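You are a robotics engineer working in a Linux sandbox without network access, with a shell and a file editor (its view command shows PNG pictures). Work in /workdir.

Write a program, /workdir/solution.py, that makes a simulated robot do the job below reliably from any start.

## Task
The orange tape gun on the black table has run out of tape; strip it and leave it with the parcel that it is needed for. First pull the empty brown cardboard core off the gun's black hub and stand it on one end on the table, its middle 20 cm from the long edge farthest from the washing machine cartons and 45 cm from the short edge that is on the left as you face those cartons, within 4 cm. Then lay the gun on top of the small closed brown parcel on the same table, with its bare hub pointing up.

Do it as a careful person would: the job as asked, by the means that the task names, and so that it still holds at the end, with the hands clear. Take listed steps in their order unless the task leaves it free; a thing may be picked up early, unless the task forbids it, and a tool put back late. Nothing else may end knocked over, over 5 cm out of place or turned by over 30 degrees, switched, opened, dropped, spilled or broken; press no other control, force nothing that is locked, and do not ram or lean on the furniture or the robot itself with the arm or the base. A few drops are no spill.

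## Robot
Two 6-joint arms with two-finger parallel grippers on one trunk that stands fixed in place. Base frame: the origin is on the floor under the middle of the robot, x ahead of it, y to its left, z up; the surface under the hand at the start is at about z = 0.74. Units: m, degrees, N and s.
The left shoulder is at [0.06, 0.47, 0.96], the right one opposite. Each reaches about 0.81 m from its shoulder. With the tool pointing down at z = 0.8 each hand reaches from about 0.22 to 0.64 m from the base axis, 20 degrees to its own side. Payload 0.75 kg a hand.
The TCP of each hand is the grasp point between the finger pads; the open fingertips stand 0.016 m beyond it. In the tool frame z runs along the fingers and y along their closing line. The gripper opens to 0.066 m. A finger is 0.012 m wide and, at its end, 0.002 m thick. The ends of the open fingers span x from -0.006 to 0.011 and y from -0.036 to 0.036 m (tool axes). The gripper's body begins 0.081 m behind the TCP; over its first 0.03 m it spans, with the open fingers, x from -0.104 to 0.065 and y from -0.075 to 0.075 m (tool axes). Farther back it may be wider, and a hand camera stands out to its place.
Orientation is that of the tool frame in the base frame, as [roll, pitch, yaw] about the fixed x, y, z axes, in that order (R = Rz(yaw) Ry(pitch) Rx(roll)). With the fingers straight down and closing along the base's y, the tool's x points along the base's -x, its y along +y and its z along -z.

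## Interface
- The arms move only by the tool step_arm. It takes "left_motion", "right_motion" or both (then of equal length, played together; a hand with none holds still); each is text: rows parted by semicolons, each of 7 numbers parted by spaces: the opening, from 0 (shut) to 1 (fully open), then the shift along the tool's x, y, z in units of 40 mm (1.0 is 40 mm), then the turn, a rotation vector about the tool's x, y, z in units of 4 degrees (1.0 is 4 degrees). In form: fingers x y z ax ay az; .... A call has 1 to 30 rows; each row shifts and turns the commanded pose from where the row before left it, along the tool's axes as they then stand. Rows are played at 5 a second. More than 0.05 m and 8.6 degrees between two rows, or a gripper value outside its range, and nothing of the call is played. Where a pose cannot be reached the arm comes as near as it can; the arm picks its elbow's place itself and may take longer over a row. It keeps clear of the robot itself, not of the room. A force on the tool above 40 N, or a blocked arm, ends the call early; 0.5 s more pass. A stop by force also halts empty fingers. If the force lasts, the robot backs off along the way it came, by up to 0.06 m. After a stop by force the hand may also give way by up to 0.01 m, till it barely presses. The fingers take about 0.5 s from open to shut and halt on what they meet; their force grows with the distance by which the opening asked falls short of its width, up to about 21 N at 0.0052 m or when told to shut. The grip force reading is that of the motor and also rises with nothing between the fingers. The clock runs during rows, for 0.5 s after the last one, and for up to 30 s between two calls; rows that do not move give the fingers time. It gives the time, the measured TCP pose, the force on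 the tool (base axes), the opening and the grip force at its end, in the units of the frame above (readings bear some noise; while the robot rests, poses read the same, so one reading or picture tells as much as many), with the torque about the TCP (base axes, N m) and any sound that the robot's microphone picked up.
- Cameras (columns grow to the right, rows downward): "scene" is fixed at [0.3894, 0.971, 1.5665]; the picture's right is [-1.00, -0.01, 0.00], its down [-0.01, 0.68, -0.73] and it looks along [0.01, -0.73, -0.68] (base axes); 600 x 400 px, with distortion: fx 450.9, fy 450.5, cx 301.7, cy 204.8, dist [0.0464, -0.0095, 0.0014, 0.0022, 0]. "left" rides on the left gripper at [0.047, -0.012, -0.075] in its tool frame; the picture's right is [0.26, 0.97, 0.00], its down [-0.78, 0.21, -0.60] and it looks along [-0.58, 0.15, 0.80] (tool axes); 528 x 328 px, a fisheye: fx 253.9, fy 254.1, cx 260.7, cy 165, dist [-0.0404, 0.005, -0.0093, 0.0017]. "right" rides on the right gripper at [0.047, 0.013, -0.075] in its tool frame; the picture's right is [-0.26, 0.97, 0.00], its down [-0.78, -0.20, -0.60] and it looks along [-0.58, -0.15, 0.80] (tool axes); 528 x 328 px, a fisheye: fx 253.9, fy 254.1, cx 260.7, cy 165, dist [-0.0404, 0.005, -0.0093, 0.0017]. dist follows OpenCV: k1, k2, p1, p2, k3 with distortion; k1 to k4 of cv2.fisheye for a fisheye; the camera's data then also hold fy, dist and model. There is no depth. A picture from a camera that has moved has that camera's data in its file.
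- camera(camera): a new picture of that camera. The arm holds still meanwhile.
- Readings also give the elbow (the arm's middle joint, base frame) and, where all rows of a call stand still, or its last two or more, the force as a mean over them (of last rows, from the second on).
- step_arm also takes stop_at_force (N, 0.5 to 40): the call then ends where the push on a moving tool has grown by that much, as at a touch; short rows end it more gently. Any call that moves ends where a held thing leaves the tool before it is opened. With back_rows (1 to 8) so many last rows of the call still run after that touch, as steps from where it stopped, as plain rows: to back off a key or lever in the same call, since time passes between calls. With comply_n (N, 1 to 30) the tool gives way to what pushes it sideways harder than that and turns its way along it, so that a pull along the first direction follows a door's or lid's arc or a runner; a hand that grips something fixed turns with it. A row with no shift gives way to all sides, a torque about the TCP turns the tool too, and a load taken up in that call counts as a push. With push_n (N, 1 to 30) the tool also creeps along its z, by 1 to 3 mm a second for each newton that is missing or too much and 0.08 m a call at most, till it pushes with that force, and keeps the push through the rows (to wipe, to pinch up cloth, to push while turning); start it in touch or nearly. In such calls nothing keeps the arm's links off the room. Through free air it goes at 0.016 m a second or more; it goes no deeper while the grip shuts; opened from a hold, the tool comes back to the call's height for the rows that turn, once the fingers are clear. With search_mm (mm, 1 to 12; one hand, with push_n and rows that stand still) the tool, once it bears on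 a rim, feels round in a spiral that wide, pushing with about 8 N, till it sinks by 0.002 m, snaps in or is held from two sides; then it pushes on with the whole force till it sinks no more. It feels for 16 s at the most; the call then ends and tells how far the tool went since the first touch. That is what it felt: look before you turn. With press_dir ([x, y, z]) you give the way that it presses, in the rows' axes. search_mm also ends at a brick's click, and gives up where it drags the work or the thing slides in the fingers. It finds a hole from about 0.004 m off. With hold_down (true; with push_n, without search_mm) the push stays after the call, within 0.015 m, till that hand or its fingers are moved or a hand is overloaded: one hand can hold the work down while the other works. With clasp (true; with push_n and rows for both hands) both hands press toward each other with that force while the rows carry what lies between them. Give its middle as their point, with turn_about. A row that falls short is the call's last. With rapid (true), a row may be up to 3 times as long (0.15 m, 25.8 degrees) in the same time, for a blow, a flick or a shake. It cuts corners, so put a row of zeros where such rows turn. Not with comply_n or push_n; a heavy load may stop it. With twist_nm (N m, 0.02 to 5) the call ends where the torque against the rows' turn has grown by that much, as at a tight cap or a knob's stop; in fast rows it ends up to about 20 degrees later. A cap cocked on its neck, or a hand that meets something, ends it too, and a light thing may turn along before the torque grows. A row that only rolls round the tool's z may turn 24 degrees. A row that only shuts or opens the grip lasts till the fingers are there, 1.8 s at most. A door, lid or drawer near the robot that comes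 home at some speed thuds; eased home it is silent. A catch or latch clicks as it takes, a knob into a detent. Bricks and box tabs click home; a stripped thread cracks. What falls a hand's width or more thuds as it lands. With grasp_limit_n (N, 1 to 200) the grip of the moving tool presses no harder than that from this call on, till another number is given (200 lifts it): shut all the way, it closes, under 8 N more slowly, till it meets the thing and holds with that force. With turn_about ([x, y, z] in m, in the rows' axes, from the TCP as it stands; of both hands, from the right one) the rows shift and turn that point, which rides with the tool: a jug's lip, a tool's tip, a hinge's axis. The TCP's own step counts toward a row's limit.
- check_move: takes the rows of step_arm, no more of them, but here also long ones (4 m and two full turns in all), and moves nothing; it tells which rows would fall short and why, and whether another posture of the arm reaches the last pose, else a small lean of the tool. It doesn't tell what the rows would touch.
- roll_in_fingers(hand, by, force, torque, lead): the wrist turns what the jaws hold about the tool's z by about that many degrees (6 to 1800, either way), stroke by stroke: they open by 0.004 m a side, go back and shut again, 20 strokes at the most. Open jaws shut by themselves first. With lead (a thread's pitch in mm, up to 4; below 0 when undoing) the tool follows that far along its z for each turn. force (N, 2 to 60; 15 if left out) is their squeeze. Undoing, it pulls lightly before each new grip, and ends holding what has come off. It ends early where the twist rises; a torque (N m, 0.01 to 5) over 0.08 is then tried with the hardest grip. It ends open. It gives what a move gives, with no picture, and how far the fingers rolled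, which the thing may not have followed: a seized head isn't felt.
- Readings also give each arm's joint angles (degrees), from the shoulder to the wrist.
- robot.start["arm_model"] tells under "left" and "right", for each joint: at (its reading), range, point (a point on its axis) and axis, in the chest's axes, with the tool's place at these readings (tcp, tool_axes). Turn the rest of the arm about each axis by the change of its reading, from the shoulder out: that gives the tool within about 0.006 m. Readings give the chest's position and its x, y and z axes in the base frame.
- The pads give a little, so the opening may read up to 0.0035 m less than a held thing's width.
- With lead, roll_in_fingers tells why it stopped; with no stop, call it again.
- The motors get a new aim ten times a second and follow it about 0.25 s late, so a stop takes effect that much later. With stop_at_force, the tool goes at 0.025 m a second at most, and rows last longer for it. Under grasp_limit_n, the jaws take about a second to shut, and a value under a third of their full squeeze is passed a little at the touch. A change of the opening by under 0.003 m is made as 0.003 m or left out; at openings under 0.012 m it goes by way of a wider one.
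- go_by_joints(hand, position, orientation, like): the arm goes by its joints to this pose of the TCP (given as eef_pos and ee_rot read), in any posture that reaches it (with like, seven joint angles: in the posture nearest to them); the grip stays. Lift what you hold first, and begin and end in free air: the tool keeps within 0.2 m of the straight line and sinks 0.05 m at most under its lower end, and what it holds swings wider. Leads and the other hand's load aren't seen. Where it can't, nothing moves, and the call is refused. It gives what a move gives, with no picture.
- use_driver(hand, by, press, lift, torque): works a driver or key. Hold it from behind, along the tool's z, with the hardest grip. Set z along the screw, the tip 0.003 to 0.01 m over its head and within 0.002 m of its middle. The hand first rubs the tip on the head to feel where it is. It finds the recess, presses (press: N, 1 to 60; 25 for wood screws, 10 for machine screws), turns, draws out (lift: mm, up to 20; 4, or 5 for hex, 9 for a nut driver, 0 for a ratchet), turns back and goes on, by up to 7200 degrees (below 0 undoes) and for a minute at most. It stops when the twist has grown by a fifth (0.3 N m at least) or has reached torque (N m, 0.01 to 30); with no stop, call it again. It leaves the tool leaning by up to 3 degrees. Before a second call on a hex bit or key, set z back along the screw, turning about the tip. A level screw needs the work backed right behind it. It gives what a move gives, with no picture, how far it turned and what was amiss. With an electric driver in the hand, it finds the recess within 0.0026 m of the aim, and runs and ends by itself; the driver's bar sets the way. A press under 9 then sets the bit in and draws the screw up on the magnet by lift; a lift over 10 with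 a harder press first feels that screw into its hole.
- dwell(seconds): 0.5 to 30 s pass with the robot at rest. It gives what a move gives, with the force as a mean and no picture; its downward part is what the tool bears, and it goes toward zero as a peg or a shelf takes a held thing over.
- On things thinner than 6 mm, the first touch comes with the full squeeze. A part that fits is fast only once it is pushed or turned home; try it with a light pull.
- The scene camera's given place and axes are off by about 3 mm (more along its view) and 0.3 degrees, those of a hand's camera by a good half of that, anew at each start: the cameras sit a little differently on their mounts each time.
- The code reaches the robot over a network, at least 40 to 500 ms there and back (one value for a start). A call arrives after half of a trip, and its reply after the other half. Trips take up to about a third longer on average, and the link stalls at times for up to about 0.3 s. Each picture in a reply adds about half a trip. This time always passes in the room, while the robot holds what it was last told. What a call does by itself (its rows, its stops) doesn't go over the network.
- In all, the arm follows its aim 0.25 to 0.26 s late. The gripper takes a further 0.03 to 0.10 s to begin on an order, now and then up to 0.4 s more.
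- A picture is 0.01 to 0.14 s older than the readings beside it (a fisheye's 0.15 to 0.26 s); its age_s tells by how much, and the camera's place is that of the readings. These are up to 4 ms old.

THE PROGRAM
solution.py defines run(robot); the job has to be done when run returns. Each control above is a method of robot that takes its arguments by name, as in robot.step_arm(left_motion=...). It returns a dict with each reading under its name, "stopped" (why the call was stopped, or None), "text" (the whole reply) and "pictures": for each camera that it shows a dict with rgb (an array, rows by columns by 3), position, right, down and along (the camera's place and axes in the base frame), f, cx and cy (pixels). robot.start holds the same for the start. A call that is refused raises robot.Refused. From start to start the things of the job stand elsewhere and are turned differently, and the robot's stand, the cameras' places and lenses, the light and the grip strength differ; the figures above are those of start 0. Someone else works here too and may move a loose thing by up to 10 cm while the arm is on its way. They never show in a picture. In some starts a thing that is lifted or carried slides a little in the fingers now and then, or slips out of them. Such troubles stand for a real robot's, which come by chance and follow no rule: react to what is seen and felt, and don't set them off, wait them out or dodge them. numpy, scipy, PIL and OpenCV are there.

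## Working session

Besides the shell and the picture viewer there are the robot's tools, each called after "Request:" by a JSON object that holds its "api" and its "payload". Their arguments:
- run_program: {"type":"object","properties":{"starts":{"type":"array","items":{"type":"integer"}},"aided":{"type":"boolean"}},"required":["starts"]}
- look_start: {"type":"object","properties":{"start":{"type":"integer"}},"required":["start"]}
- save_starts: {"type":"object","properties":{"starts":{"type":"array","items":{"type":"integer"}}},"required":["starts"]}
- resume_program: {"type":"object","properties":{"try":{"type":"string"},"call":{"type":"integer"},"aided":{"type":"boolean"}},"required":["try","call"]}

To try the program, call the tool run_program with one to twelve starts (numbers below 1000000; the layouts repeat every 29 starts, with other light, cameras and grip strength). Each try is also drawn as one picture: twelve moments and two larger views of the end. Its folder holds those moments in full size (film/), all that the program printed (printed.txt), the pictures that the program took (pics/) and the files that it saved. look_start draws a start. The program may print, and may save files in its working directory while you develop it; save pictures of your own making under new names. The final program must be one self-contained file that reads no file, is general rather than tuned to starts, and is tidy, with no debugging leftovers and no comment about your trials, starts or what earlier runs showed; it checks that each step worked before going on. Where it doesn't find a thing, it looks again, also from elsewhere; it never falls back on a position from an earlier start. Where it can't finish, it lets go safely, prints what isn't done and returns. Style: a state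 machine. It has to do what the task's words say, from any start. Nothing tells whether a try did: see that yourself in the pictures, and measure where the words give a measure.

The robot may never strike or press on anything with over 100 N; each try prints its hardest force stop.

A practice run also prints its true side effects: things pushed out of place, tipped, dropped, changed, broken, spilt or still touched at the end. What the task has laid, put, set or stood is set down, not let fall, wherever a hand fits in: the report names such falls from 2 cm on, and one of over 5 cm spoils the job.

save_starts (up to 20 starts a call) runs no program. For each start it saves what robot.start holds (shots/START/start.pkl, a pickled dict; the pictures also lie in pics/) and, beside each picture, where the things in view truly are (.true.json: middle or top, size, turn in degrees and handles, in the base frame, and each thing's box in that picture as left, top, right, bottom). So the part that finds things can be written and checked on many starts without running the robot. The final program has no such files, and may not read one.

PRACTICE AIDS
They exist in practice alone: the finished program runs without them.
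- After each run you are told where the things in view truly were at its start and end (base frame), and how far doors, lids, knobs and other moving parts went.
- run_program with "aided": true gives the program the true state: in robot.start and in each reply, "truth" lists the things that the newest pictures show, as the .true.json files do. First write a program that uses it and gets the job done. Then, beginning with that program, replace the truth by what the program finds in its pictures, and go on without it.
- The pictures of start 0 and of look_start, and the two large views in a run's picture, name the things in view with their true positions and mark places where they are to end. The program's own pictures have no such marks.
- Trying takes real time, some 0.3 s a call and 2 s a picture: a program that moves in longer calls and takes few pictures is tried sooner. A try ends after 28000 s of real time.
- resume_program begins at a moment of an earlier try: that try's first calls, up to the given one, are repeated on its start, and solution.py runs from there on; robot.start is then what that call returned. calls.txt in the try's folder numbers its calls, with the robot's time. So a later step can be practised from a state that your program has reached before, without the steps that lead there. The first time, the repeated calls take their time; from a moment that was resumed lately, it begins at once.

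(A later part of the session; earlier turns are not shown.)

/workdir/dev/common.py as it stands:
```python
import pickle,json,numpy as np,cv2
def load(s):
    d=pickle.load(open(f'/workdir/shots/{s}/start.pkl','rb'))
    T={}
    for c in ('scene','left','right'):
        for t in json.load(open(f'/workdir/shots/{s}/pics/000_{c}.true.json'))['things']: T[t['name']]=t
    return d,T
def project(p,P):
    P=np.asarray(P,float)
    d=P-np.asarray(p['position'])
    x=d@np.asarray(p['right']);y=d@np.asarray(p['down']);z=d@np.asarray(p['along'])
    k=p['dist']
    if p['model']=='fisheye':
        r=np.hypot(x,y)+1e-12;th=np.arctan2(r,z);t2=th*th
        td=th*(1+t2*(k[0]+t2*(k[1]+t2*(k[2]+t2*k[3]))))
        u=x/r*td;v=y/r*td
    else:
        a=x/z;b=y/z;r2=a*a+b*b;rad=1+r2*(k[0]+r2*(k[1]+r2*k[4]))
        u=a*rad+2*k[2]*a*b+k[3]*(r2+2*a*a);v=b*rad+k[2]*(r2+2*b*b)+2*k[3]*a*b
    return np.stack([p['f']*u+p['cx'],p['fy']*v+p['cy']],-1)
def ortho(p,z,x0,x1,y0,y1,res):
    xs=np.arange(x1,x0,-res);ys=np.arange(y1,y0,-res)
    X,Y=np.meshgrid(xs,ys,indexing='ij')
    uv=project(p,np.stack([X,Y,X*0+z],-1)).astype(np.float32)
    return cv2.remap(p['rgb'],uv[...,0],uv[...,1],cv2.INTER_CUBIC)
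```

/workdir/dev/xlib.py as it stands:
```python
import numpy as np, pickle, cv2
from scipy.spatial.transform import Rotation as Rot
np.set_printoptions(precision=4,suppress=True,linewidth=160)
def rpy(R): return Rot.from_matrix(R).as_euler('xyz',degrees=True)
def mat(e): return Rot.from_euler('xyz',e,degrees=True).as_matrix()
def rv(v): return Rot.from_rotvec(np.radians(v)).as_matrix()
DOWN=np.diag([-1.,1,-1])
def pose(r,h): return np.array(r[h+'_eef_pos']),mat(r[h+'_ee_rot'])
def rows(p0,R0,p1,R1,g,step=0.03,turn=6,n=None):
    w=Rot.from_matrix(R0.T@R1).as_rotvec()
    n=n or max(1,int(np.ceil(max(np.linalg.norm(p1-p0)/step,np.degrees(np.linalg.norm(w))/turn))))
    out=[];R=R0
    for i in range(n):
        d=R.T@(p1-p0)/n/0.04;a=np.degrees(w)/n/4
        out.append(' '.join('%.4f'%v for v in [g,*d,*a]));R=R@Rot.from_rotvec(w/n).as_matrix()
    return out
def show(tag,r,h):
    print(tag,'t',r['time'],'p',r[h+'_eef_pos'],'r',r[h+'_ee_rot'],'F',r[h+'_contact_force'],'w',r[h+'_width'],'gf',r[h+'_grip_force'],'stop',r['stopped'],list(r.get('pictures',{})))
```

View /workdir/dev/z.png

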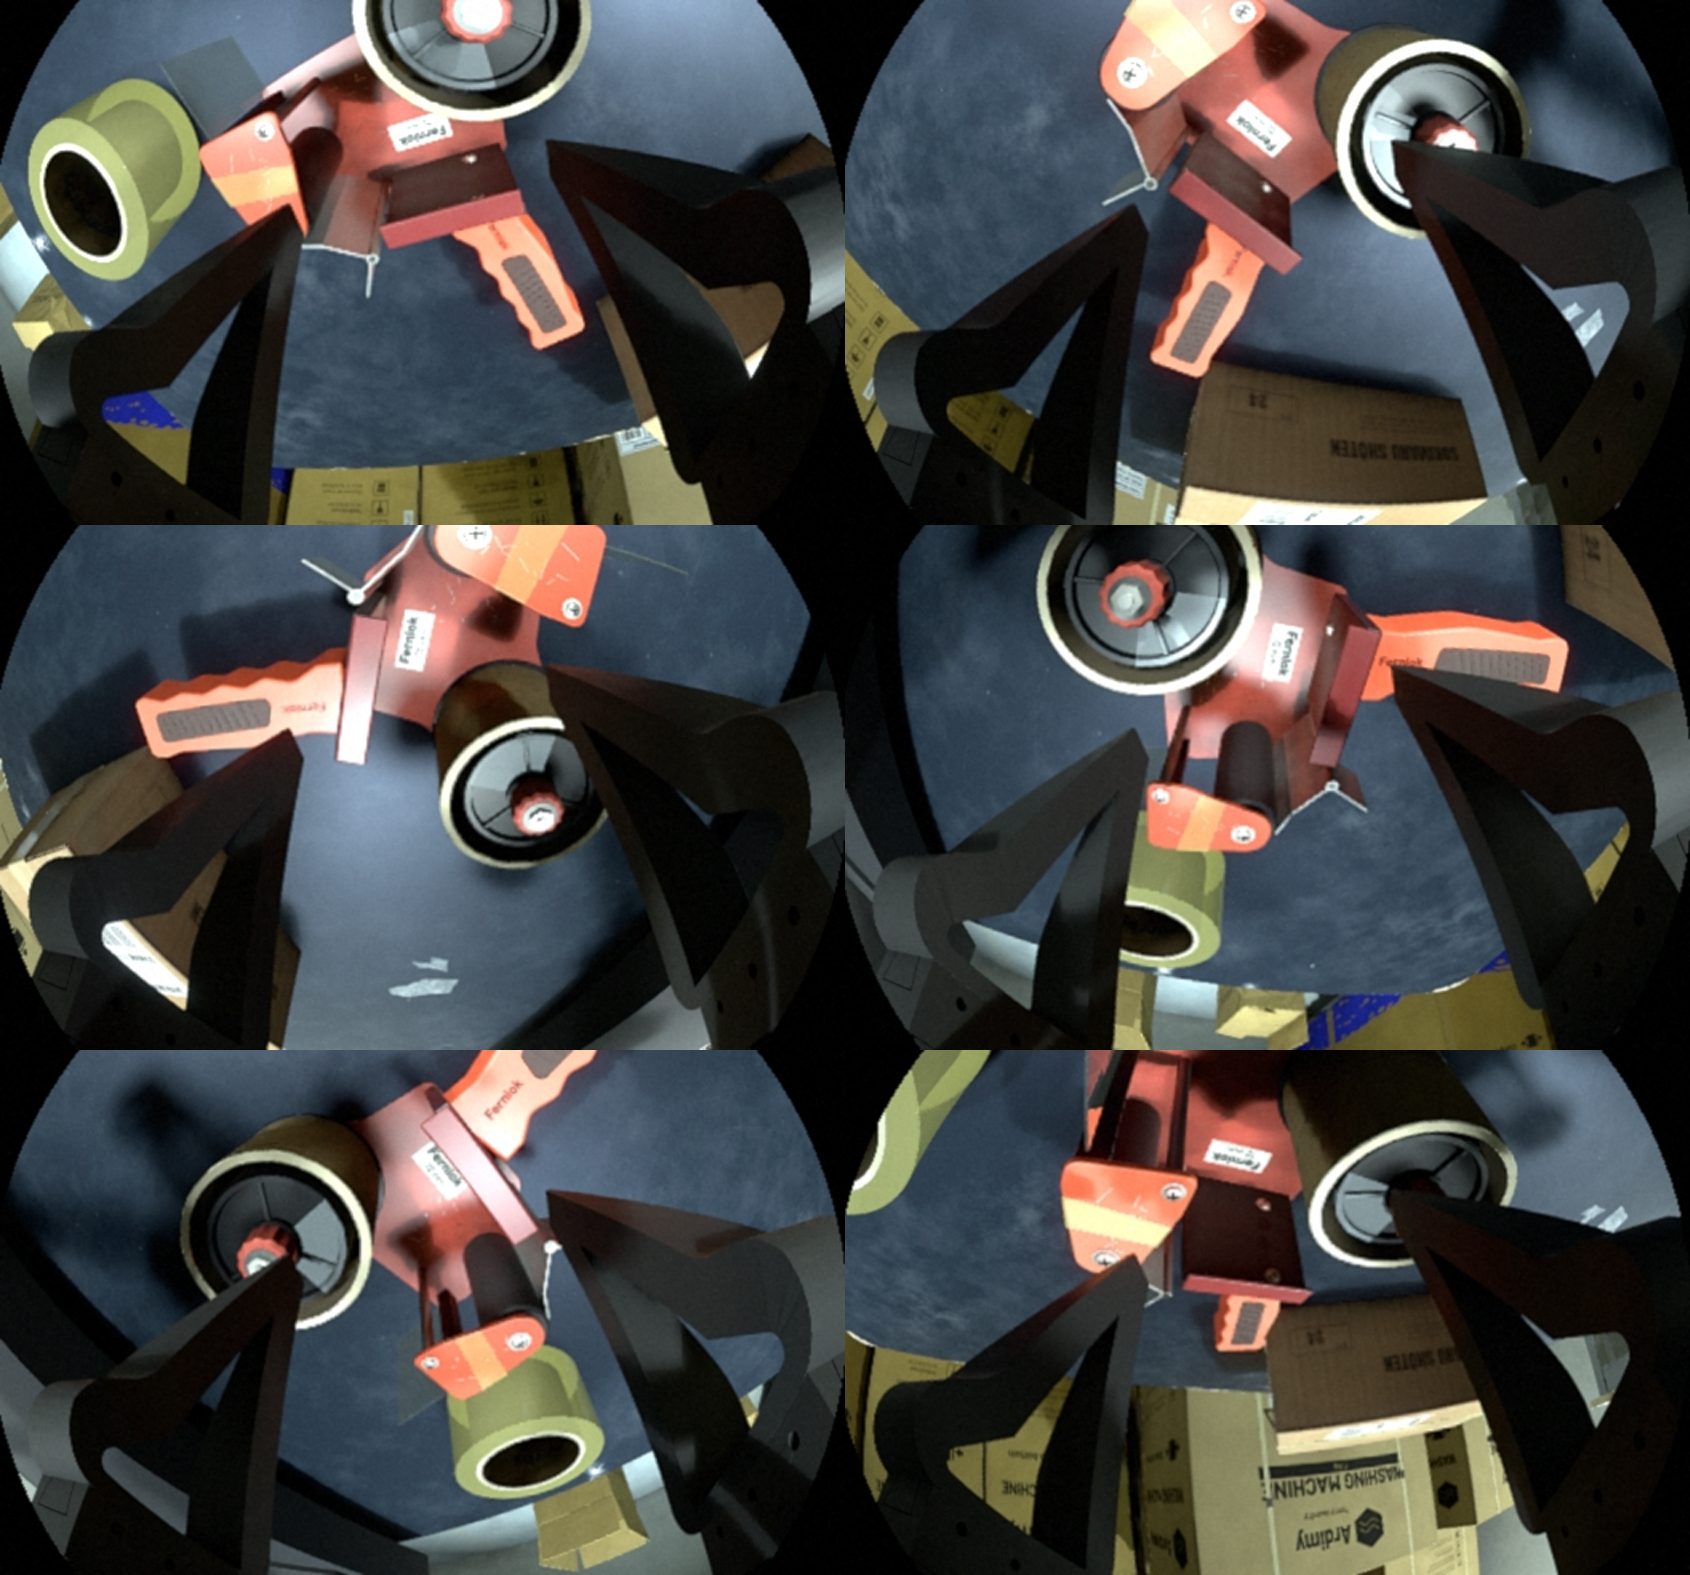

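```bash
cd /workdir; cat > dev/ba.py <<'E'
import sys; sys.path.insert(0,'dev')
from common import *
from scipy.optimize import least_squares
from scipy.spatial.transform import Rotation as Rot
np.set_printoptions(precision=4,suppress=True,linewidth=160)
log=pickle.load(open('runs/003_start1/log.pkl','rb'))
P=[c['pictures']['right'] for c in log[1:]]
obs=[
dict(S2=(264,130),W1=(519,189),W2=(524,213),W3=(387,248),W4=(383,228),G=(373,260),Gt=(368,296),H1=(584,330),H2=(540,349),L1=(447,114),L2=(452,136),L3=(394,152),L4=(388,131),P=(201,152),B1=(471,159)),
dict(S1=(1132,73),S2=(1243,12),G=(1150,184),Gt=(1104,203),W4=(1184,169),W3=(1171,188),W2=(1287,274),W1=(1302,260),H1=(1200,377),H2=(1151,358),L4=(1244,101),L1=(1286,136),L2=(1273,158),L3=(1227,124),B1=(1266,188),Ge=(1108,101)),
dict(S1=(476,535),S2=(572,609),G=(356,596),Gt=(303,561),W4=(386,619),W3=(353,616),W2=(336,761),W1=(365,764),K=(540,819),H1=(155,757),H2=(136,700),L3=(406,611),L4=(433,614),L1=(423,671),L2=(396,669),P=(603,533),Ge=(418,531)),
dict(K=(1128,599),S1=(1244,834),S2=(1161,795),G=(1332,788),Gt=(1366,809),W1=(1356,624),W2=(1381,630),W3=(1339,766),W4=(1311,762),H1=(1567,640),H2=(1562,690),L1=(1278,624),L2=(1303,627),L3=(1291,681),L4=(1265,678),B1=(1330,630),P=(1149,845),Ge=(1277,832)),
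dict(S1=(519,1342),S2=(427,1362),G=(552,1247),W1=(421,1117),W2=(442,1104),W3=(538,1230),W4=(515,1245),P=(458,1398),L1=(411,1158),L2=(430,1143),L3=(468,1186),L4=(448,1201)),
dict(S1=(1105,1259),S2=(1176,1192),W4=(1184,1274),W3=(1183,1287),W2=(1307,1302),W1=(1312,1293),B1=(1264,1204),P=(1064,1165),H1=(1262,1351),H2=(1217,1346),L4=(1212,1139),L1=(1272,1151),L2=(1264,1172),L3=(1203,1163))]
names=sorted({k for o in obs for k in o})
def cam(p,x):
    R=Rot.from_rotvec(x[:3]).as_matrix();q=dict(p)
    for k in('right','down','along'): q[k]=R@p[k]
    q['position']=p['position']+x[3:];return q
def f(x):
    X=dict(zip(names,x[36:].reshape(-1,3)));r=[]
    for i,o in enumerate(obs):
        q=cam(P[i],x[6*i:6*i+6])
        for k,uv in o.items():
            uv=(np.array(uv)-[845*(i%2),525*(i//2)]+0.5)/1.6-0.5
            r+=list(project(q,X[k])-uv)
        r+=list(x[6*i:6*i+3]/0.1)+list(x[6*i+3:6*i+6]/0.02)
    r+=list((X['K'][:2]-[.397,-.128])/.0005)+list((X['S1'][:2]-[.461,-.226])/.0005)+list((X['G'][:2]-[.494,-.193])/.0005)
    r+=[(X[k][2]-X['W1'][2])/.0003 for k in('W2','W3','W4')]+[(X[k][2]-0.743)/.0005 for k in('L1','L2','L3','L4')]+[(X['S1'][2]-X['S2'][2])/.0003,(X['H1'][2]-X['H2'][2])/.0003]
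    return np.array(r)
x=np.r_[np.zeros(36),np.tile([.46,-.17,.78],len(names))]
s=least_squares(f,x,loss='soft_l1');x=s.x
print('rms',np.sqrt(np.mean(s.fun**2)))
for k,v in zip(names,x[36:].reshape(-1,3)): print(k,np.round((v-[.397,-.128,.74])*1000,1))
Q=[]
for i in range(6):
    q=cam(P[i],x[6*i:6*i+6]);Q.append(q)
    R=Rot.from_rotvec(x[6*i:6*i+3]).as_matrix()
    Rc=np.stack([P[i][k] for k in('right','down','along')],1)
    tcp=np.array([-0.047,-0.013,0.075])@np.array([[-0.26,0.97,0],[-0.78,-0.20,-0.60],[-0.58,-0.15,0.80]]).T
    print(i,np.degrees(x[6*i:6*i+3]),'cam',x[6*i+3:6*i+6]*1000,'tcp',(x[6*i+3:6*i+6]+R@Rc@tcp-Rc@tcp)*1000)
pickle.dump(Q,open('dev/Q.pkl','wb'))
E
python3 dev/ba.py
```

```text
rms 0.9152592652671248
B1 [ 84.6 -11.9  15.4]
G [ 97.  -65.   77.9]
Ge [ 81.7 -98.5  78.4]
Gt [119.4 -74.3  76.1]
H1 [202.9  47.4  47.9]
H2 [215.7  14.6  47.8]
K [ 0.   0.  92.6]
L1 [ 58.3 -21.1   2.8]
L2 [ 72.5 -18.5   3.1]
L3 [ 76.5 -52.3   3.1]
L4 [ 61.5 -54.4   2.9]
P [  21.3 -118.2   85.7]
S1 [ 64.  -98.1  85.5]
S2 [ 22.7 -85.   85.6]
W1 [78.9  6.9 72.3]
W2 [89.2  8.2 72.4]
W3 [ 96.  -56.8  72.3]
W4 [ 84.3 -58.4  72.3]
0 [-1.9873 -0.5136  1.0569] cam [3.1737 4.3132 0.0117] tcp [4.0994 2.5941 0.9171]
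1 [-1.5854 -0.69    0.9699] cam [4.0104 4.657  0.1943] tcp [ 4.3784  3.1237 -0.2949]
2 [-1.7687 -1.0652  0.7786] cam [1.637  6.6522 1.7019] tcp [2.4439 4.1261 0.0791]
3 [-2.0186 -1.0702  1.1023] cam [-0.521   2.9102 -4.0306] tcp [ 1.7988  0.5587 -2.0656]
4 [-1.6427 -1.7595  1.2232] cam [-3.1533  4.0179 -1.393 ] tcp [ 0.0202  1.32   -1.0119]
5 [-1.0092 -0.9732  1.924 ] cam [ 4.2444  3.6405 -1.2582] tcp [ 3.6249  5.0928 -0.8485]
```

```bash
cd /workdir; cat > dev/orth2.py <<'E'
import sys; sys.path.insert(0,'dev')
from common import *
Q=pickle.load(open('dev/Q.pkl','rb'))
def tile(i,z,x0,x1,y0,y1,res):
    im=ortho(Q[i],0.74+z/1000,.397+x0/1000,.397+x1/1000,-.128+y0/1000,-.128+y1/1000,res/1000)[:,:,::-1].copy()
    im=(255*(im/255.)**0.8).astype(np.uint8)
    for x in range((x0//20+1)*20,x1,20):
        r=int((x1-x)/res);cv2.putText(im,str(x),(0,r),0,0.4,(0,255,255),1)
        for y in range((y0//20+1)*20,y1,20):
            c=int((y1-y)/res);cv2.drawMarker(im,(c,r),(0,255,0),0,5,1)
    for y in range((y0//20+1)*20,y1,20):
        c=int((y1-y)/res);cv2.putText(im,str(y),(c-10,10),0,0.4,(0,255,255),1)
    cv2.putText(im,f'{i} z{z}',(30,30),0,0.6,(255,255,0),2)
    return cv2.resize(im,(560,560))
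a=[tile(3,85.5,-20,120,-160,-20,.25),tile(2,47.8,85,225,-60,80,.25),tile(3,47.8,85,225,-60,80,.25),
   tile(3,3,-60,150,-150,60,.375),tile(1,3,-60,150,-150,60,.375),tile(4,3,-60,150,-150,60,.375)]
cv2.imwrite('dev/z.png',np.vstack([np.hstack(a[:3]),np.hstack(a[3:])]))
E
python3 dev/orth2.py
```

```text
(no output)
```

View /workdir/dev/z.png

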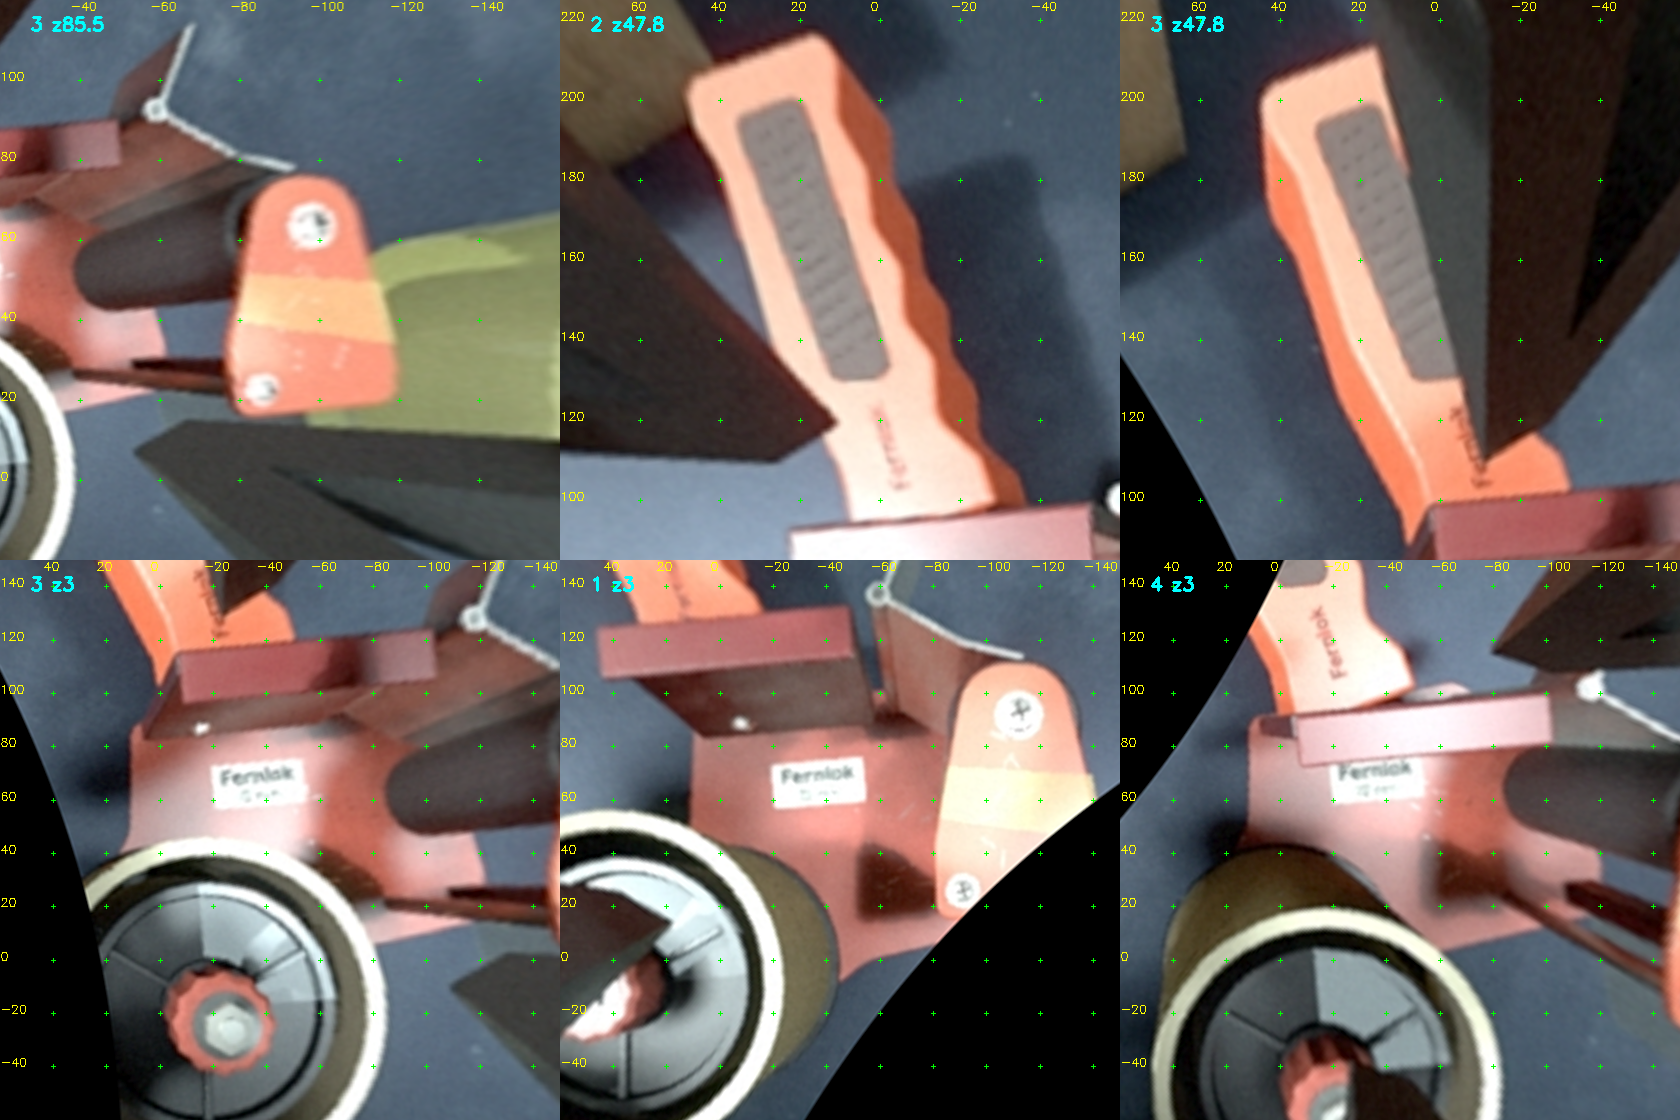

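```bash
cd /workdir; cat >> dev/xlib.py <<'E'
class X:
    def __init__(s,robot):
        s.robot=robot;s.r=robot.start;s.log=[robot.start];s.g={'left':1,'right':1}
    def step(s,h,rw,**k):
        for i in range(0,len(rw),30):
            s.r=s.robot.step_arm(**{h+'_motion':';'.join(rw[i:i+30])},**k)
            if s.r['stopped']: break
        return s.r
    def go(s,h,p,R):
        s.r=s.robot.go_by_joints(hand=h,position=[float(v) for v in p],orientation=[float(v) for v in rpy(R)])
    def move(s,h,p,R,it=3,tol=0.0015,step=0.03,**k):
        for i in range(it):
            p0,R0=pose(s.r,h)
            if i and np.linalg.norm(p0-p)<tol: break
            s.step(h,rows(p0,R0,np.array(p),R,s.g[h],step),**k)
            if s.r['stopped']: break
    def shift(s,h,d,step=0.02,**k):
        p0,R0=pose(s.r,h)
        s.step(h,rows(p0,R0,p0+d,R0,s.g[h],step),**k)
    def grip(s,h,g,**k):
        s.g[h]=g;s.step(h,['%.3f 0 0 0 0 0 0'%g]*2,**k)
    def pic(s,*cams):
        for c in cams:
            r=s.robot.camera(camera=c);r['state']=s.r;s.log.append(r)
        s.T={t['name']:t for t in r.get('truth',[])}
        return r['pictures'][c]
    def tr(s):
        print('   TR',[(n[-4:],s.T[n]['centre'],s.T[n].get('tilt'),s.T[n].get('yaw')) for n in('empty tape core','orange tape gun') if n in s.T])
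    def save(s): pickle.dump(s.log,open('log.pkl','wb'))
E
cat > dev/e2.py <<'E'
def run(robot):
    x=X(robot);h='right'
    core=np.array([t for t in robot.start['truth'] if t['name']=='empty tape core'][0]['centre'])
    R=rv([1.9,0.6,-1])@DOWN
    p=np.array([core[0]-0.004,core[1]+0.040-0.003,0.86])
    x.g[h]=0.42
    x.go(h,p+[0,0,0.03],R);x.move(h,p,R);show('pre',x.r,h);x.pic(h)
    for i in range(3):
        x.shift(h,[0,0,-0.015],step=0.005,stop_at_force=4);show('down',x.r,h)
        if x.r['stopped']:break
    x.pic(h);x.tr()
    x.grip(h,0);show('shut',x.r,h);x.pic(h);x.tr()
    for i in range(5):
        x.shift(h,[0,0,0.012],step=0.004);show('up',x.r,h);x.pic(h);x.tr()
    x.pic('scene')
    x.save()
E
cat dev/xlib.py dev/e2.py > solution.py
cat > dev/v.py <<'E'
import sys,pickle,numpy as np,cv2,glob
run=sorted(glob.glob('runs/*'))[-1] if sys.argv[1]=='last' else glob.glob('runs/%s_*'%sys.argv[1])[0]
log=pickle.load(open(run+'/log.pkl','rb'))
sel=[int(a) for a in sys.argv[2:]] or range(1,len(log))
ims=[]
for i in sel:
    for k,p in log[i]['pictures'].items():
        im=cv2.resize(p['rgb'][:,:,::-1],(528,328),interpolation=cv2.INTER_AREA);im=(255*(im/255.)**0.75).astype(np.uint8)
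        cv2.putText(im,str(i),(5,20),0,0.7,(0,255,255),2);ims.append(im)
while len(ims)%3: ims.append(ims[0]*0)
cv2.imwrite('dev/z.png',np.vstack([np.hstack(ims[i:i+3]) for i in range(0,len(ims),3)]))
E
```

```text
(no output)
```

Request:
{"api": "run_program", "payload": {"starts": [1], "aided": true}}

```text
start 1: the program ran to its end; ended at 14 s after 20 calls; force stops 0; side effects: none; picture: runs/004_start1/film.png
truly, at the start (base frame, m): empty tape core middle [0.397, -0.127, 0.783], turned 60.0 degrees; packing table top [0.505, 0.0, 0.74], turned -90.0 degrees; orange tape gun middle [0.487, -0.166, 0.782], turned -90.0 degrees; parcel middle [0.647, 0.106, 0.8], turned -58.0 degrees; orange gun brake knob middle [0.397, -0.128, 0.823], turned to 0.0 degrees (shut 0.0, open 180.0); orange gun hub middle [0.397, -0.129, 0.777], turned to -0.0 degrees (shut 0.0, open 360.0); orange gun wiper middle [0.396, -0.246, 0.782], turned to 0.0 degrees (shut -20.0, open 50.0); orange gun roller middle [0.461, -0.226, 0.782], turned to -0.0 degrees (shut 0.0, open 360.0); orange gun tape guide middle [0.488, -0.208, 0.786], turned to -0.2 degrees (shut 0.0, open 38.0); clear tape roll middle [0.418, -0.362, 0.776], turned -165.0 degrees
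truly, at the end (base frame, m): empty tape core middle [0.397, -0.127, 0.783], turned 60.0 degrees; packing table top [0.505, 0.0, 0.74], turned -90.0 degrees; orange tape gun middle [0.487, -0.166, 0.782], turned -90.0 degrees; parcel middle [0.647, 0.106, 0.8], turned -58.0 degrees; orange gun brake knob middle [0.397, -0.128, 0.823], turned to 0.0 degrees (shut 0.0, open 180.0); orange gun hub spring middle [0.414, -0.098, 0.778], slid to 0.0015 (shut 0.0, open 0.004); orange gun hub middle [0.397, -0.129, 0.777], turned to -0.0 degrees (shut 0.0, open 360.0); orange gun tape guide middle [0.488, -0.208, 0.786], turned to -0.2 degrees (shut 0.0, open 38.0); orange gun roller middle [0.461, -0.226, 0.782], turned to -0.0 degrees (shut 0.0, open 360.0); orange gun wiper middle [0.396, -0.246, 0.782], turned to 0.0 degrees (shut -20.0, open 50.0); clear tape roll middle [0.418, -0.362, 0.776], turned -165.0 degrees
truly, parts that move: orange gun brake knob turns from 0 (shut) to 180 (open) degrees: 0 at the start, 0 to 0 on the way, 0 at the end; orange gun hub turns from 0 (shut) to 360 (open) degrees: -0 at the start, -0 to -0 on the way, -0 at the end; orange gun wiper turns from -20 (shut) to 50 (open) degrees: 0 at the start, 0 to 0 on the way, 0 at the end; orange gun roller turns from 0 (shut) to 360 (open) degrees: -0 at the start, -0 to -0 on the way, -0 at the end; orange gun tape guide turns from 0 (shut) to 38 (open) degrees: -0.2 at the start, -0.2 to -0.2 on the way, -0.2 at the end; orange gun hub spring slides from 0 (shut) to 4 (open) mm: 1.5 at the start, 1.5 to 1.5 on the way, 1.5 at the end
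pre t 3.6 p [0.3925, -0.0913, 0.8558] r [178.3, -0.9, 179.2] F [3.8, 4.6, 2.0] w 0.0281 gf 0.1 stop None []
down t 5.1 p [0.391, -0.093, 0.8515] r [178.6, -1.2, 179.1] F [-0.4, -0.3, -1.6] w 0.0281 gf 0.1 stop stopped in row 4 (right hand): the force on the tool changed by as much as was asked; the commanded pose now lies on the row's line, as far along as the tool got []
   TR [('core', [0.397, -0.127, 0.783], 0, 60.0), (' gun', [0.487, -0.166, 0.782], 0, -90.0)]
shut t 6.3 p [0.3899, -0.0952, 0.8517] r [179.3, -1.5, 179.1] F [-8.6, -8.4, -2.4] w 0.0 gf 19.4 stop None []
   TR [('core', [0.397, -0.127, 0.783], 0, 60.0), (' gun', [0.487, -0.166, 0.782], 0, -90.0)]
up t 7.8 p [0.3889, -0.0964, 0.8554] r [-180.0, -2.1, 179.0] F [-4.5, -5.8, -7.1] w 0.0 gf 19.6 stop None []
   TR [('core', [0.397, -0.127, 0.783], 0, 60.0), (' gun', [0.487, -0.166, 0.782], 0, -90.0)]
up t 9.3 p [0.3879, -0.0974, 0.8617] r [-179.5, -2.5, 179.1] F [-1.7, -0.8, -8.8] w 0.0 gf 19.8 stop None []
   TR [('core', [0.397, -0.127, 0.783], 0, 60.0), (' gun', [0.487, -0.166, 0.782], 0, -90.0)]
up t 10.7 p [0.3885, -0.0968, 0.8745] r [-179.6, -2.5, 179.1] F [0.8, 1.4, -8.1] w 0.0 gf 18.9 stop None []
   TR [('core', [0.397, -0.127, 0.783], 0, 60.0), (' gun', [0.487, -0.166, 0.782], 0, -90.0)]
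up t 12.2 p [0.3883, -0.0971, 0.8864] r [-179.6, -2.5, 179.1] F [-0.5, -1.7, -8.6] w 0.0 gf 19.7 stop None []
   TR [('core', [0.397, -0.127, 0.783], 0, 60.0), (' gun', [0.487, -0.166, 0.782], 0, -90.0)]
up t 13.7 p [0.3888, -0.0965, 0.8987] r [-179.6, -2.5, 179.1] F [1.7, 2.1, -8.1] w 0.0 gf 19.5 stop None []
   TR [('core', [0.397, -0.127, 0.783], 0, 60.0), (' gun', [0.487, -0.166, 0.782], 0, -90.0)]
```

```bash
cd /workdir; python3 dev/v.py last; head -8 $(ls -d runs/* | tail -1)/printed.txt
```

```text
pre t 3.6 p [0.3925, -0.0913, 0.8558] r [178.3, -0.9, 179.2] F [3.8, 4.6, 2.0] w 0.0281 gf 0.1 stop None []
down t 5.1 p [0.391, -0.093, 0.8515] r [178.6, -1.2, 179.1] F [-0.4, -0.3, -1.6] w 0.0281 gf 0.1 stop stopped in row 4 (right hand): the force on the tool changed by as much as was asked; the commanded pose now lies on the row's line, as far along as the tool got []
   TR [('core', [0.397, -0.127, 0.783], 0, 60.0), (' gun', [0.487, -0.166, 0.782], 0, -90.0)]
shut t 6.3 p [0.3899, -0.0952, 0.8517] r [179.3, -1.5, 179.1] F [-8.6, -8.4, -2.4] w 0.0 gf 19.4 stop None []
   TR [('core', [0.397, -0.127, 0.783], 0, 60.0), (' gun', [0.487, -0.166, 0.782], 0, -90.0)]
up t 7.8 p [0.3889, -0.0964, 0.8554] r [-180.0, -2.1, 179.0] F [-4.5, -5.8, -7.1] w 0.0 gf 19.6 stop None []
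   TR [('core', [0.397, -0.127, 0.783], 0, 60.0), (' gun', [0.487, -0.166, 0.782], 0, -90.0)]
up t 9.3 p [0.3879, -0.0974, 0.8617] r [-179.5, -2.5, 179.1] F [-1.7, -0.8, -8.8] w 0.0 gf 19.8 stop None []
```

View /workdir/dev/z.png

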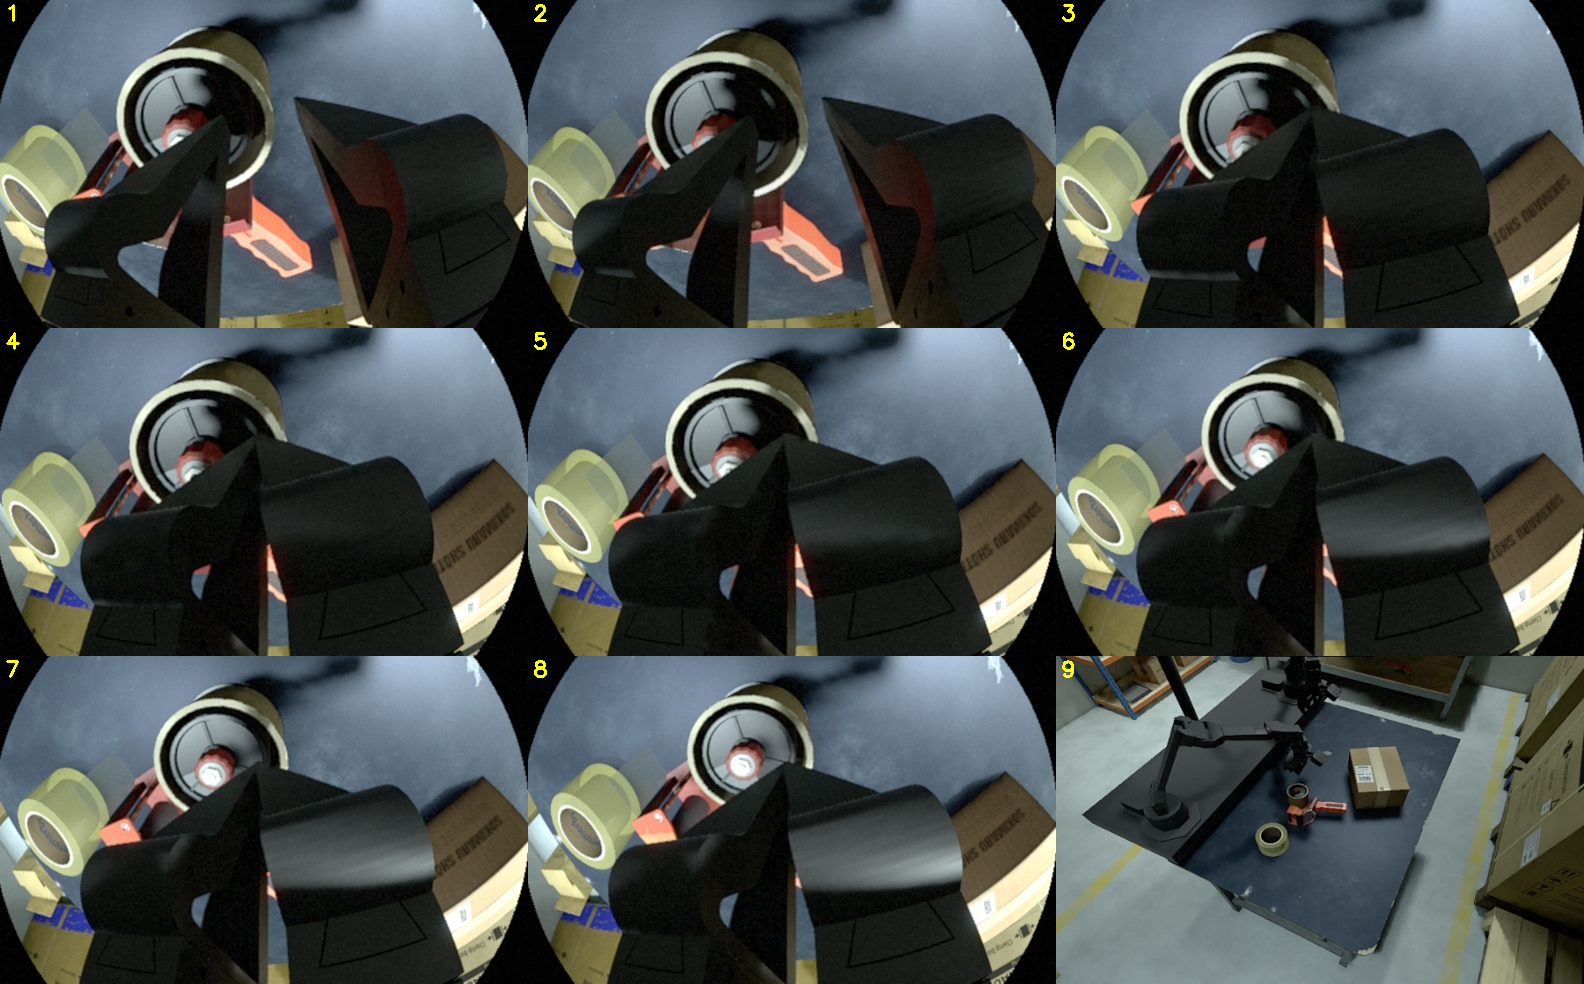

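```bash
cd /workdir; cat > dev/e3.py <<'E'
def run(robot):
    rng=np.random.default_rng(1)
    D=[]
    C={}
    for big in range(3):
        for h,sg in(('left',1),('right',-1)):
            p=np.array([[0.38,0.22*sg,0.98],[0.55,0.3*sg,1.0],[0.3,0.14*sg,0.95]][big]);R=rv([0,0,[0,-40,30][big]*sg])@rv([0,-[0,25,10][big],0])@DOWN
            r=robot.go_by_joints(hand=h,position=list(p),orientation=list(rpy(R)));C[h]=(p,R)
        D.append((dict(C),r,'go'))
        base=dict(C)
        for i in range(24):
            kw={}
            for h in C:
                p0,R0=C[h]
                if i%4==0: p1=base[h][0]+rng.uniform(-1,1,3)*0.035;R1=rv(rng.uniform(-1,1,3)*8)@base[h][1]
                elif i%4==1: p1,R1=p0,R0
                else: p1=p0+rng.uniform(-1,1,3)*0.012;R1=rv(rng.uniform(-1,1,3)*2)@R0
                kw[h+'_motion']=';'.join(rows(p0,R0,p1,R1,1,n=4 if i%4==0 else 2));C[h]=(p1,R1)
            r=robot.step_arm(**kw);D.append((dict(C),r,i%4))
    pickle.dump((robot.start['arm_model'],D),open('fr.pkl','wb'))
E
cat dev/xlib.py dev/e3.py > solution.py
```

```text
(no output)
```

Request:
{"api": "run_program", "payload": {"starts": [1,4,8]}}

```text
start 1: the program ran to its end; ended at 89 s after 78 calls; force stops 0; side effects: none; picture: runs/005_start1/film.png
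truly, at the start (base frame, m): empty tape core middle [0.397, -0.127, 0.783], turned 60.0 degrees; packing table top [0.505, 0.0, 0.74], turned -90.0 degrees; orange tape gun middle [0.487, -0.166, 0.782], turned -90.0 degrees; parcel middle [0.647, 0.106, 0.8], turned -58.0 degrees; orange gun brake knob middle [0.397, -0.128, 0.823], turned to 0.0 degrees (shut 0.0, open 180.0); orange gun hub middle [0.397, -0.129, 0.777], turned to -0.0 degrees (shut 0.0, open 360.0); orange gun wiper middle [0.396, -0.246, 0.782], turned to 0.0 degrees (shut -20.0, open 50.0); orange gun roller middle [0.461, -0.226, 0.782], turned to -0.0 degrees (shut 0.0, open 360.0); orange gun tape guide middle [0.488, -0.208, 0.786], turned to -0.2 degrees (shut 0.0, open 38.0); clear tape roll middle [0.418, -0.362, 0.776], turned -165.0 degrees
truly, at the end (base frame, m): empty tape core middle [0.397, -0.127, 0.783], turned 60.0 degrees; packing table top [0.505, 0.0, 0.74], turned -90.0 degrees; orange tape gun middle [0.487, -0.166, 0.782], turned -90.0 degrees; parcel middle [0.647, 0.106, 0.8], turned -58.0 degrees; orange gun brake knob middle [0.397, -0.128, 0.823], turned to 0.0 degrees (shut 0.0, open 180.0); orange gun hub middle [0.397, -0.129, 0.777], turned to -0.0 degrees (shut 0.0, open 360.0); orange gun hub spring middle [0.414, -0.098, 0.778], slid to 0.0015 (shut 0.0, open 0.004); orange gun wiper middle [0.396, -0.246, 0.782], turned to 0.0 degrees (shut -20.0, open 50.0); orange gun roller middle [0.461, -0.226, 0.782], turned to -0.0 degrees (shut 0.0, open 360.0); orange gun tape guide middle [0.488, -0.208, 0.786], turned to -0.2 degrees (shut 0.0, open 38.0); clear tape roll middle [0.418, -0.362, 0.776], turned -165.0 degrees
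truly, parts that move: orange gun brake knob turns from 0 (shut) to 180 (open) degrees: 0 at the start, 0 to 0 on the way, 0 at the end; orange gun hub turns from 0 (shut) to 360 (open) degrees: -0 at the start, -0 to -0 on the way, -0 at the end; orange gun wiper turns from -20 (shut) to 50 (open) degrees: 0 at the start, 0 to 0 on the way, 0 at the end; orange gun roller turns from 0 (shut) to 360 (open) degrees: -0 at the start, -0 to -0 on the way, -0 at the end; orange gun tape guide turns from 0 (shut) to 38 (open) degrees: -0.2 at the start, -0.2 to -0.2 on the way, -0.2 at the end; orange gun hub spring slides from 0 (shut) to 4 (open) mm: 1.5 at the start, 1.5 to 1.5 on the way, 1.5 at the end

start 4: the program ran to its end; ended at 102 s after 78 calls; force stops 0; side effects: none; picture: runs/005_start4/film.png
truly, at the start (base frame, m): empty tape core middle [0.447, -0.077, 0.783], turned 60.0 degrees; packing table top [0.555, 0.05, 0.74], turned -90.0 degrees; orange tape gun middle [0.537, -0.116, 0.782], turned -90.0 degrees; parcel middle [0.636, 0.241, 0.8], turned 136.0 degrees; orange gun brake knob middle [0.447, -0.078, 0.823], turned to 0.0 degrees (shut 0.0, open 180.0); orange gun hub middle [0.447, -0.079, 0.777], turned to -0.0 degrees (shut 0.0, open 360.0); orange gun wiper middle [0.446, -0.196, 0.782], turned to 0.0 degrees (shut -20.0, open 50.0); orange gun roller middle [0.511, -0.176, 0.782], turned to -0.0 degrees (shut 0.0, open 360.0); orange gun tape guide middle [0.538, -0.158, 0.786], turned to -0.2 degrees (shut 0.0, open 38.0); clear tape roll middle [0.468, -0.312, 0.776], turned -165.0 degrees
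truly, at the end (base frame, m): empty tape core middle [0.447, -0.077, 0.783], turned 60.0 degrees; packing table top [0.555, 0.05, 0.74], turned -90.0 degrees; orange tape gun middle [0.537, -0.116, 0.782], turned -90.0 degrees; parcel middle [0.709, 0.299, 0.8], turned 136.0 degrees; orange gun brake knob middle [0.447, -0.078, 0.823], turned to 0.0 degrees (shut 0.0, open 180.0); orange gun wiper middle [0.446, -0.196, 0.782], turned to 0.0 degrees (shut -20.0, open 50.0); orange gun hub middle [0.447, -0.079, 0.777], turned to -0.0 degrees (shut 0.0, open 360.0); orange gun roller middle [0.511, -0.176, 0.782], turned to -0.0 degrees (shut 0.0, open 360.0); orange gun tape guide middle [0.538, -0.158, 0.786], turned to -0.2 degrees (shut 0.0, open 38.0); clear tape roll middle [0.468, -0.312, 0.776], turned -165.0 degrees
truly, parts that move: orange gun brake knob turns from 0 (shut) to 180 (open) degrees: 0 at the start, 0 to 0 on the way, 0 at the end; orange gun hub turns from 0 (shut) to 360 (open) degrees: -0 at the start, -0 to -0 on the way, -0 at the end; orange gun wiper turns from -20 (shut) to 50 (open) degrees: 0 at the start, 0 to 0 on the way, 0 at the end; orange gun roller turns from 0 (shut) to 360 (open) degrees: -0 at the start, -0 to -0 on the way, -0 at the end; orange gun tape guide turns from 0 (shut) to 38 (open) degrees: -0.2 at the start, -0.2 to -0.2 on the way, -0.2 at the end

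start 8: the program ran to its end; ended at 112 s after 78 calls; force stops 0; side effects: none; picture: runs/005_start8/film.png
truly, at the start (base frame, m): empty tape core middle [0.447, -0.177, 0.783], turned 60.0 degrees; packing table top [0.555, -0.05, 0.74], turned -90.0 degrees; orange tape gun middle [0.537, -0.216, 0.782], turned -90.0 degrees; parcel middle [0.568, 0.226, 0.8], turned -179.0 degrees; orange gun brake knob middle [0.447, -0.178, 0.823], turned to 0.0 degrees (shut 0.0, open 180.0); orange gun hub middle [0.447, -0.179, 0.777], turned to -0.0 degrees (shut 0.0, open 360.0); orange gun wiper middle [0.446, -0.296, 0.782], turned to 0.0 degrees (shut -20.0, open 50.0); orange gun roller middle [0.511, -0.276, 0.782], turned to -0.0 degrees (shut 0.0, open 360.0); orange gun tape guide middle [0.538, -0.258, 0.786], turned to -0.2 degrees (shut 0.0, open 38.0); clear tape roll middle [0.468, -0.412, 0.776], turned -165.0 degrees
truly, at the end (base frame, m): empty tape core middle [0.447, -0.177, 0.783], turned 60.0 degrees; packing table top [0.555, -0.05, 0.74], turned -90.0 degrees; orange tape gun middle [0.537, -0.216, 0.782], turned -90.0 degrees; parcel middle [0.568, 0.226, 0.8], turned -179.0 degrees; orange gun brake knob middle [0.447, -0.178, 0.823], turned to 0.0 degrees (shut 0.0, open 180.0); orange gun hub middle [0.447, -0.179, 0.777], turned to -0.0 degrees (shut 0.0, open 360.0); orange gun wiper middle [0.446, -0.296, 0.782], turned to 0.0 degrees (shut -20.0, open 50.0); orange gun roller middle [0.511, -0.276, 0.782], turned to -0.0 degrees (shut 0.0, open 360.0); orange gun tape guide middle [0.538, -0.258, 0.786], turned to -0.2 degrees (shut 0.0, open 38.0); clear tape roll middle [0.468, -0.412, 0.776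], turned -165.0 degrees
truly, parts that move: orange gun brake knob turns from 0 (shut) to 180 (open) degrees: 0 at the start, 0 to 0 on the way, 0 at the end; orange gun hub turns from 0 (shut) to 360 (open) degrees: -0 at the start, -0 to -0 on the way, -0 at the end; orange gun wiper turns from -20 (shut) to 50 (open) degrees: 0 at the start, 0 to 0 on the way, 0 at the end; orange gun roller turns from 0 (shut) to 360 (open) degrees: -0 at the start, -0 to -0 on the way, -0 at the end; orange gun tape guide turns from 0 (shut) to 38 (open) degrees: -0.2 at the start, -0.2 to -0.2 on the way, -0.2 at the end
```

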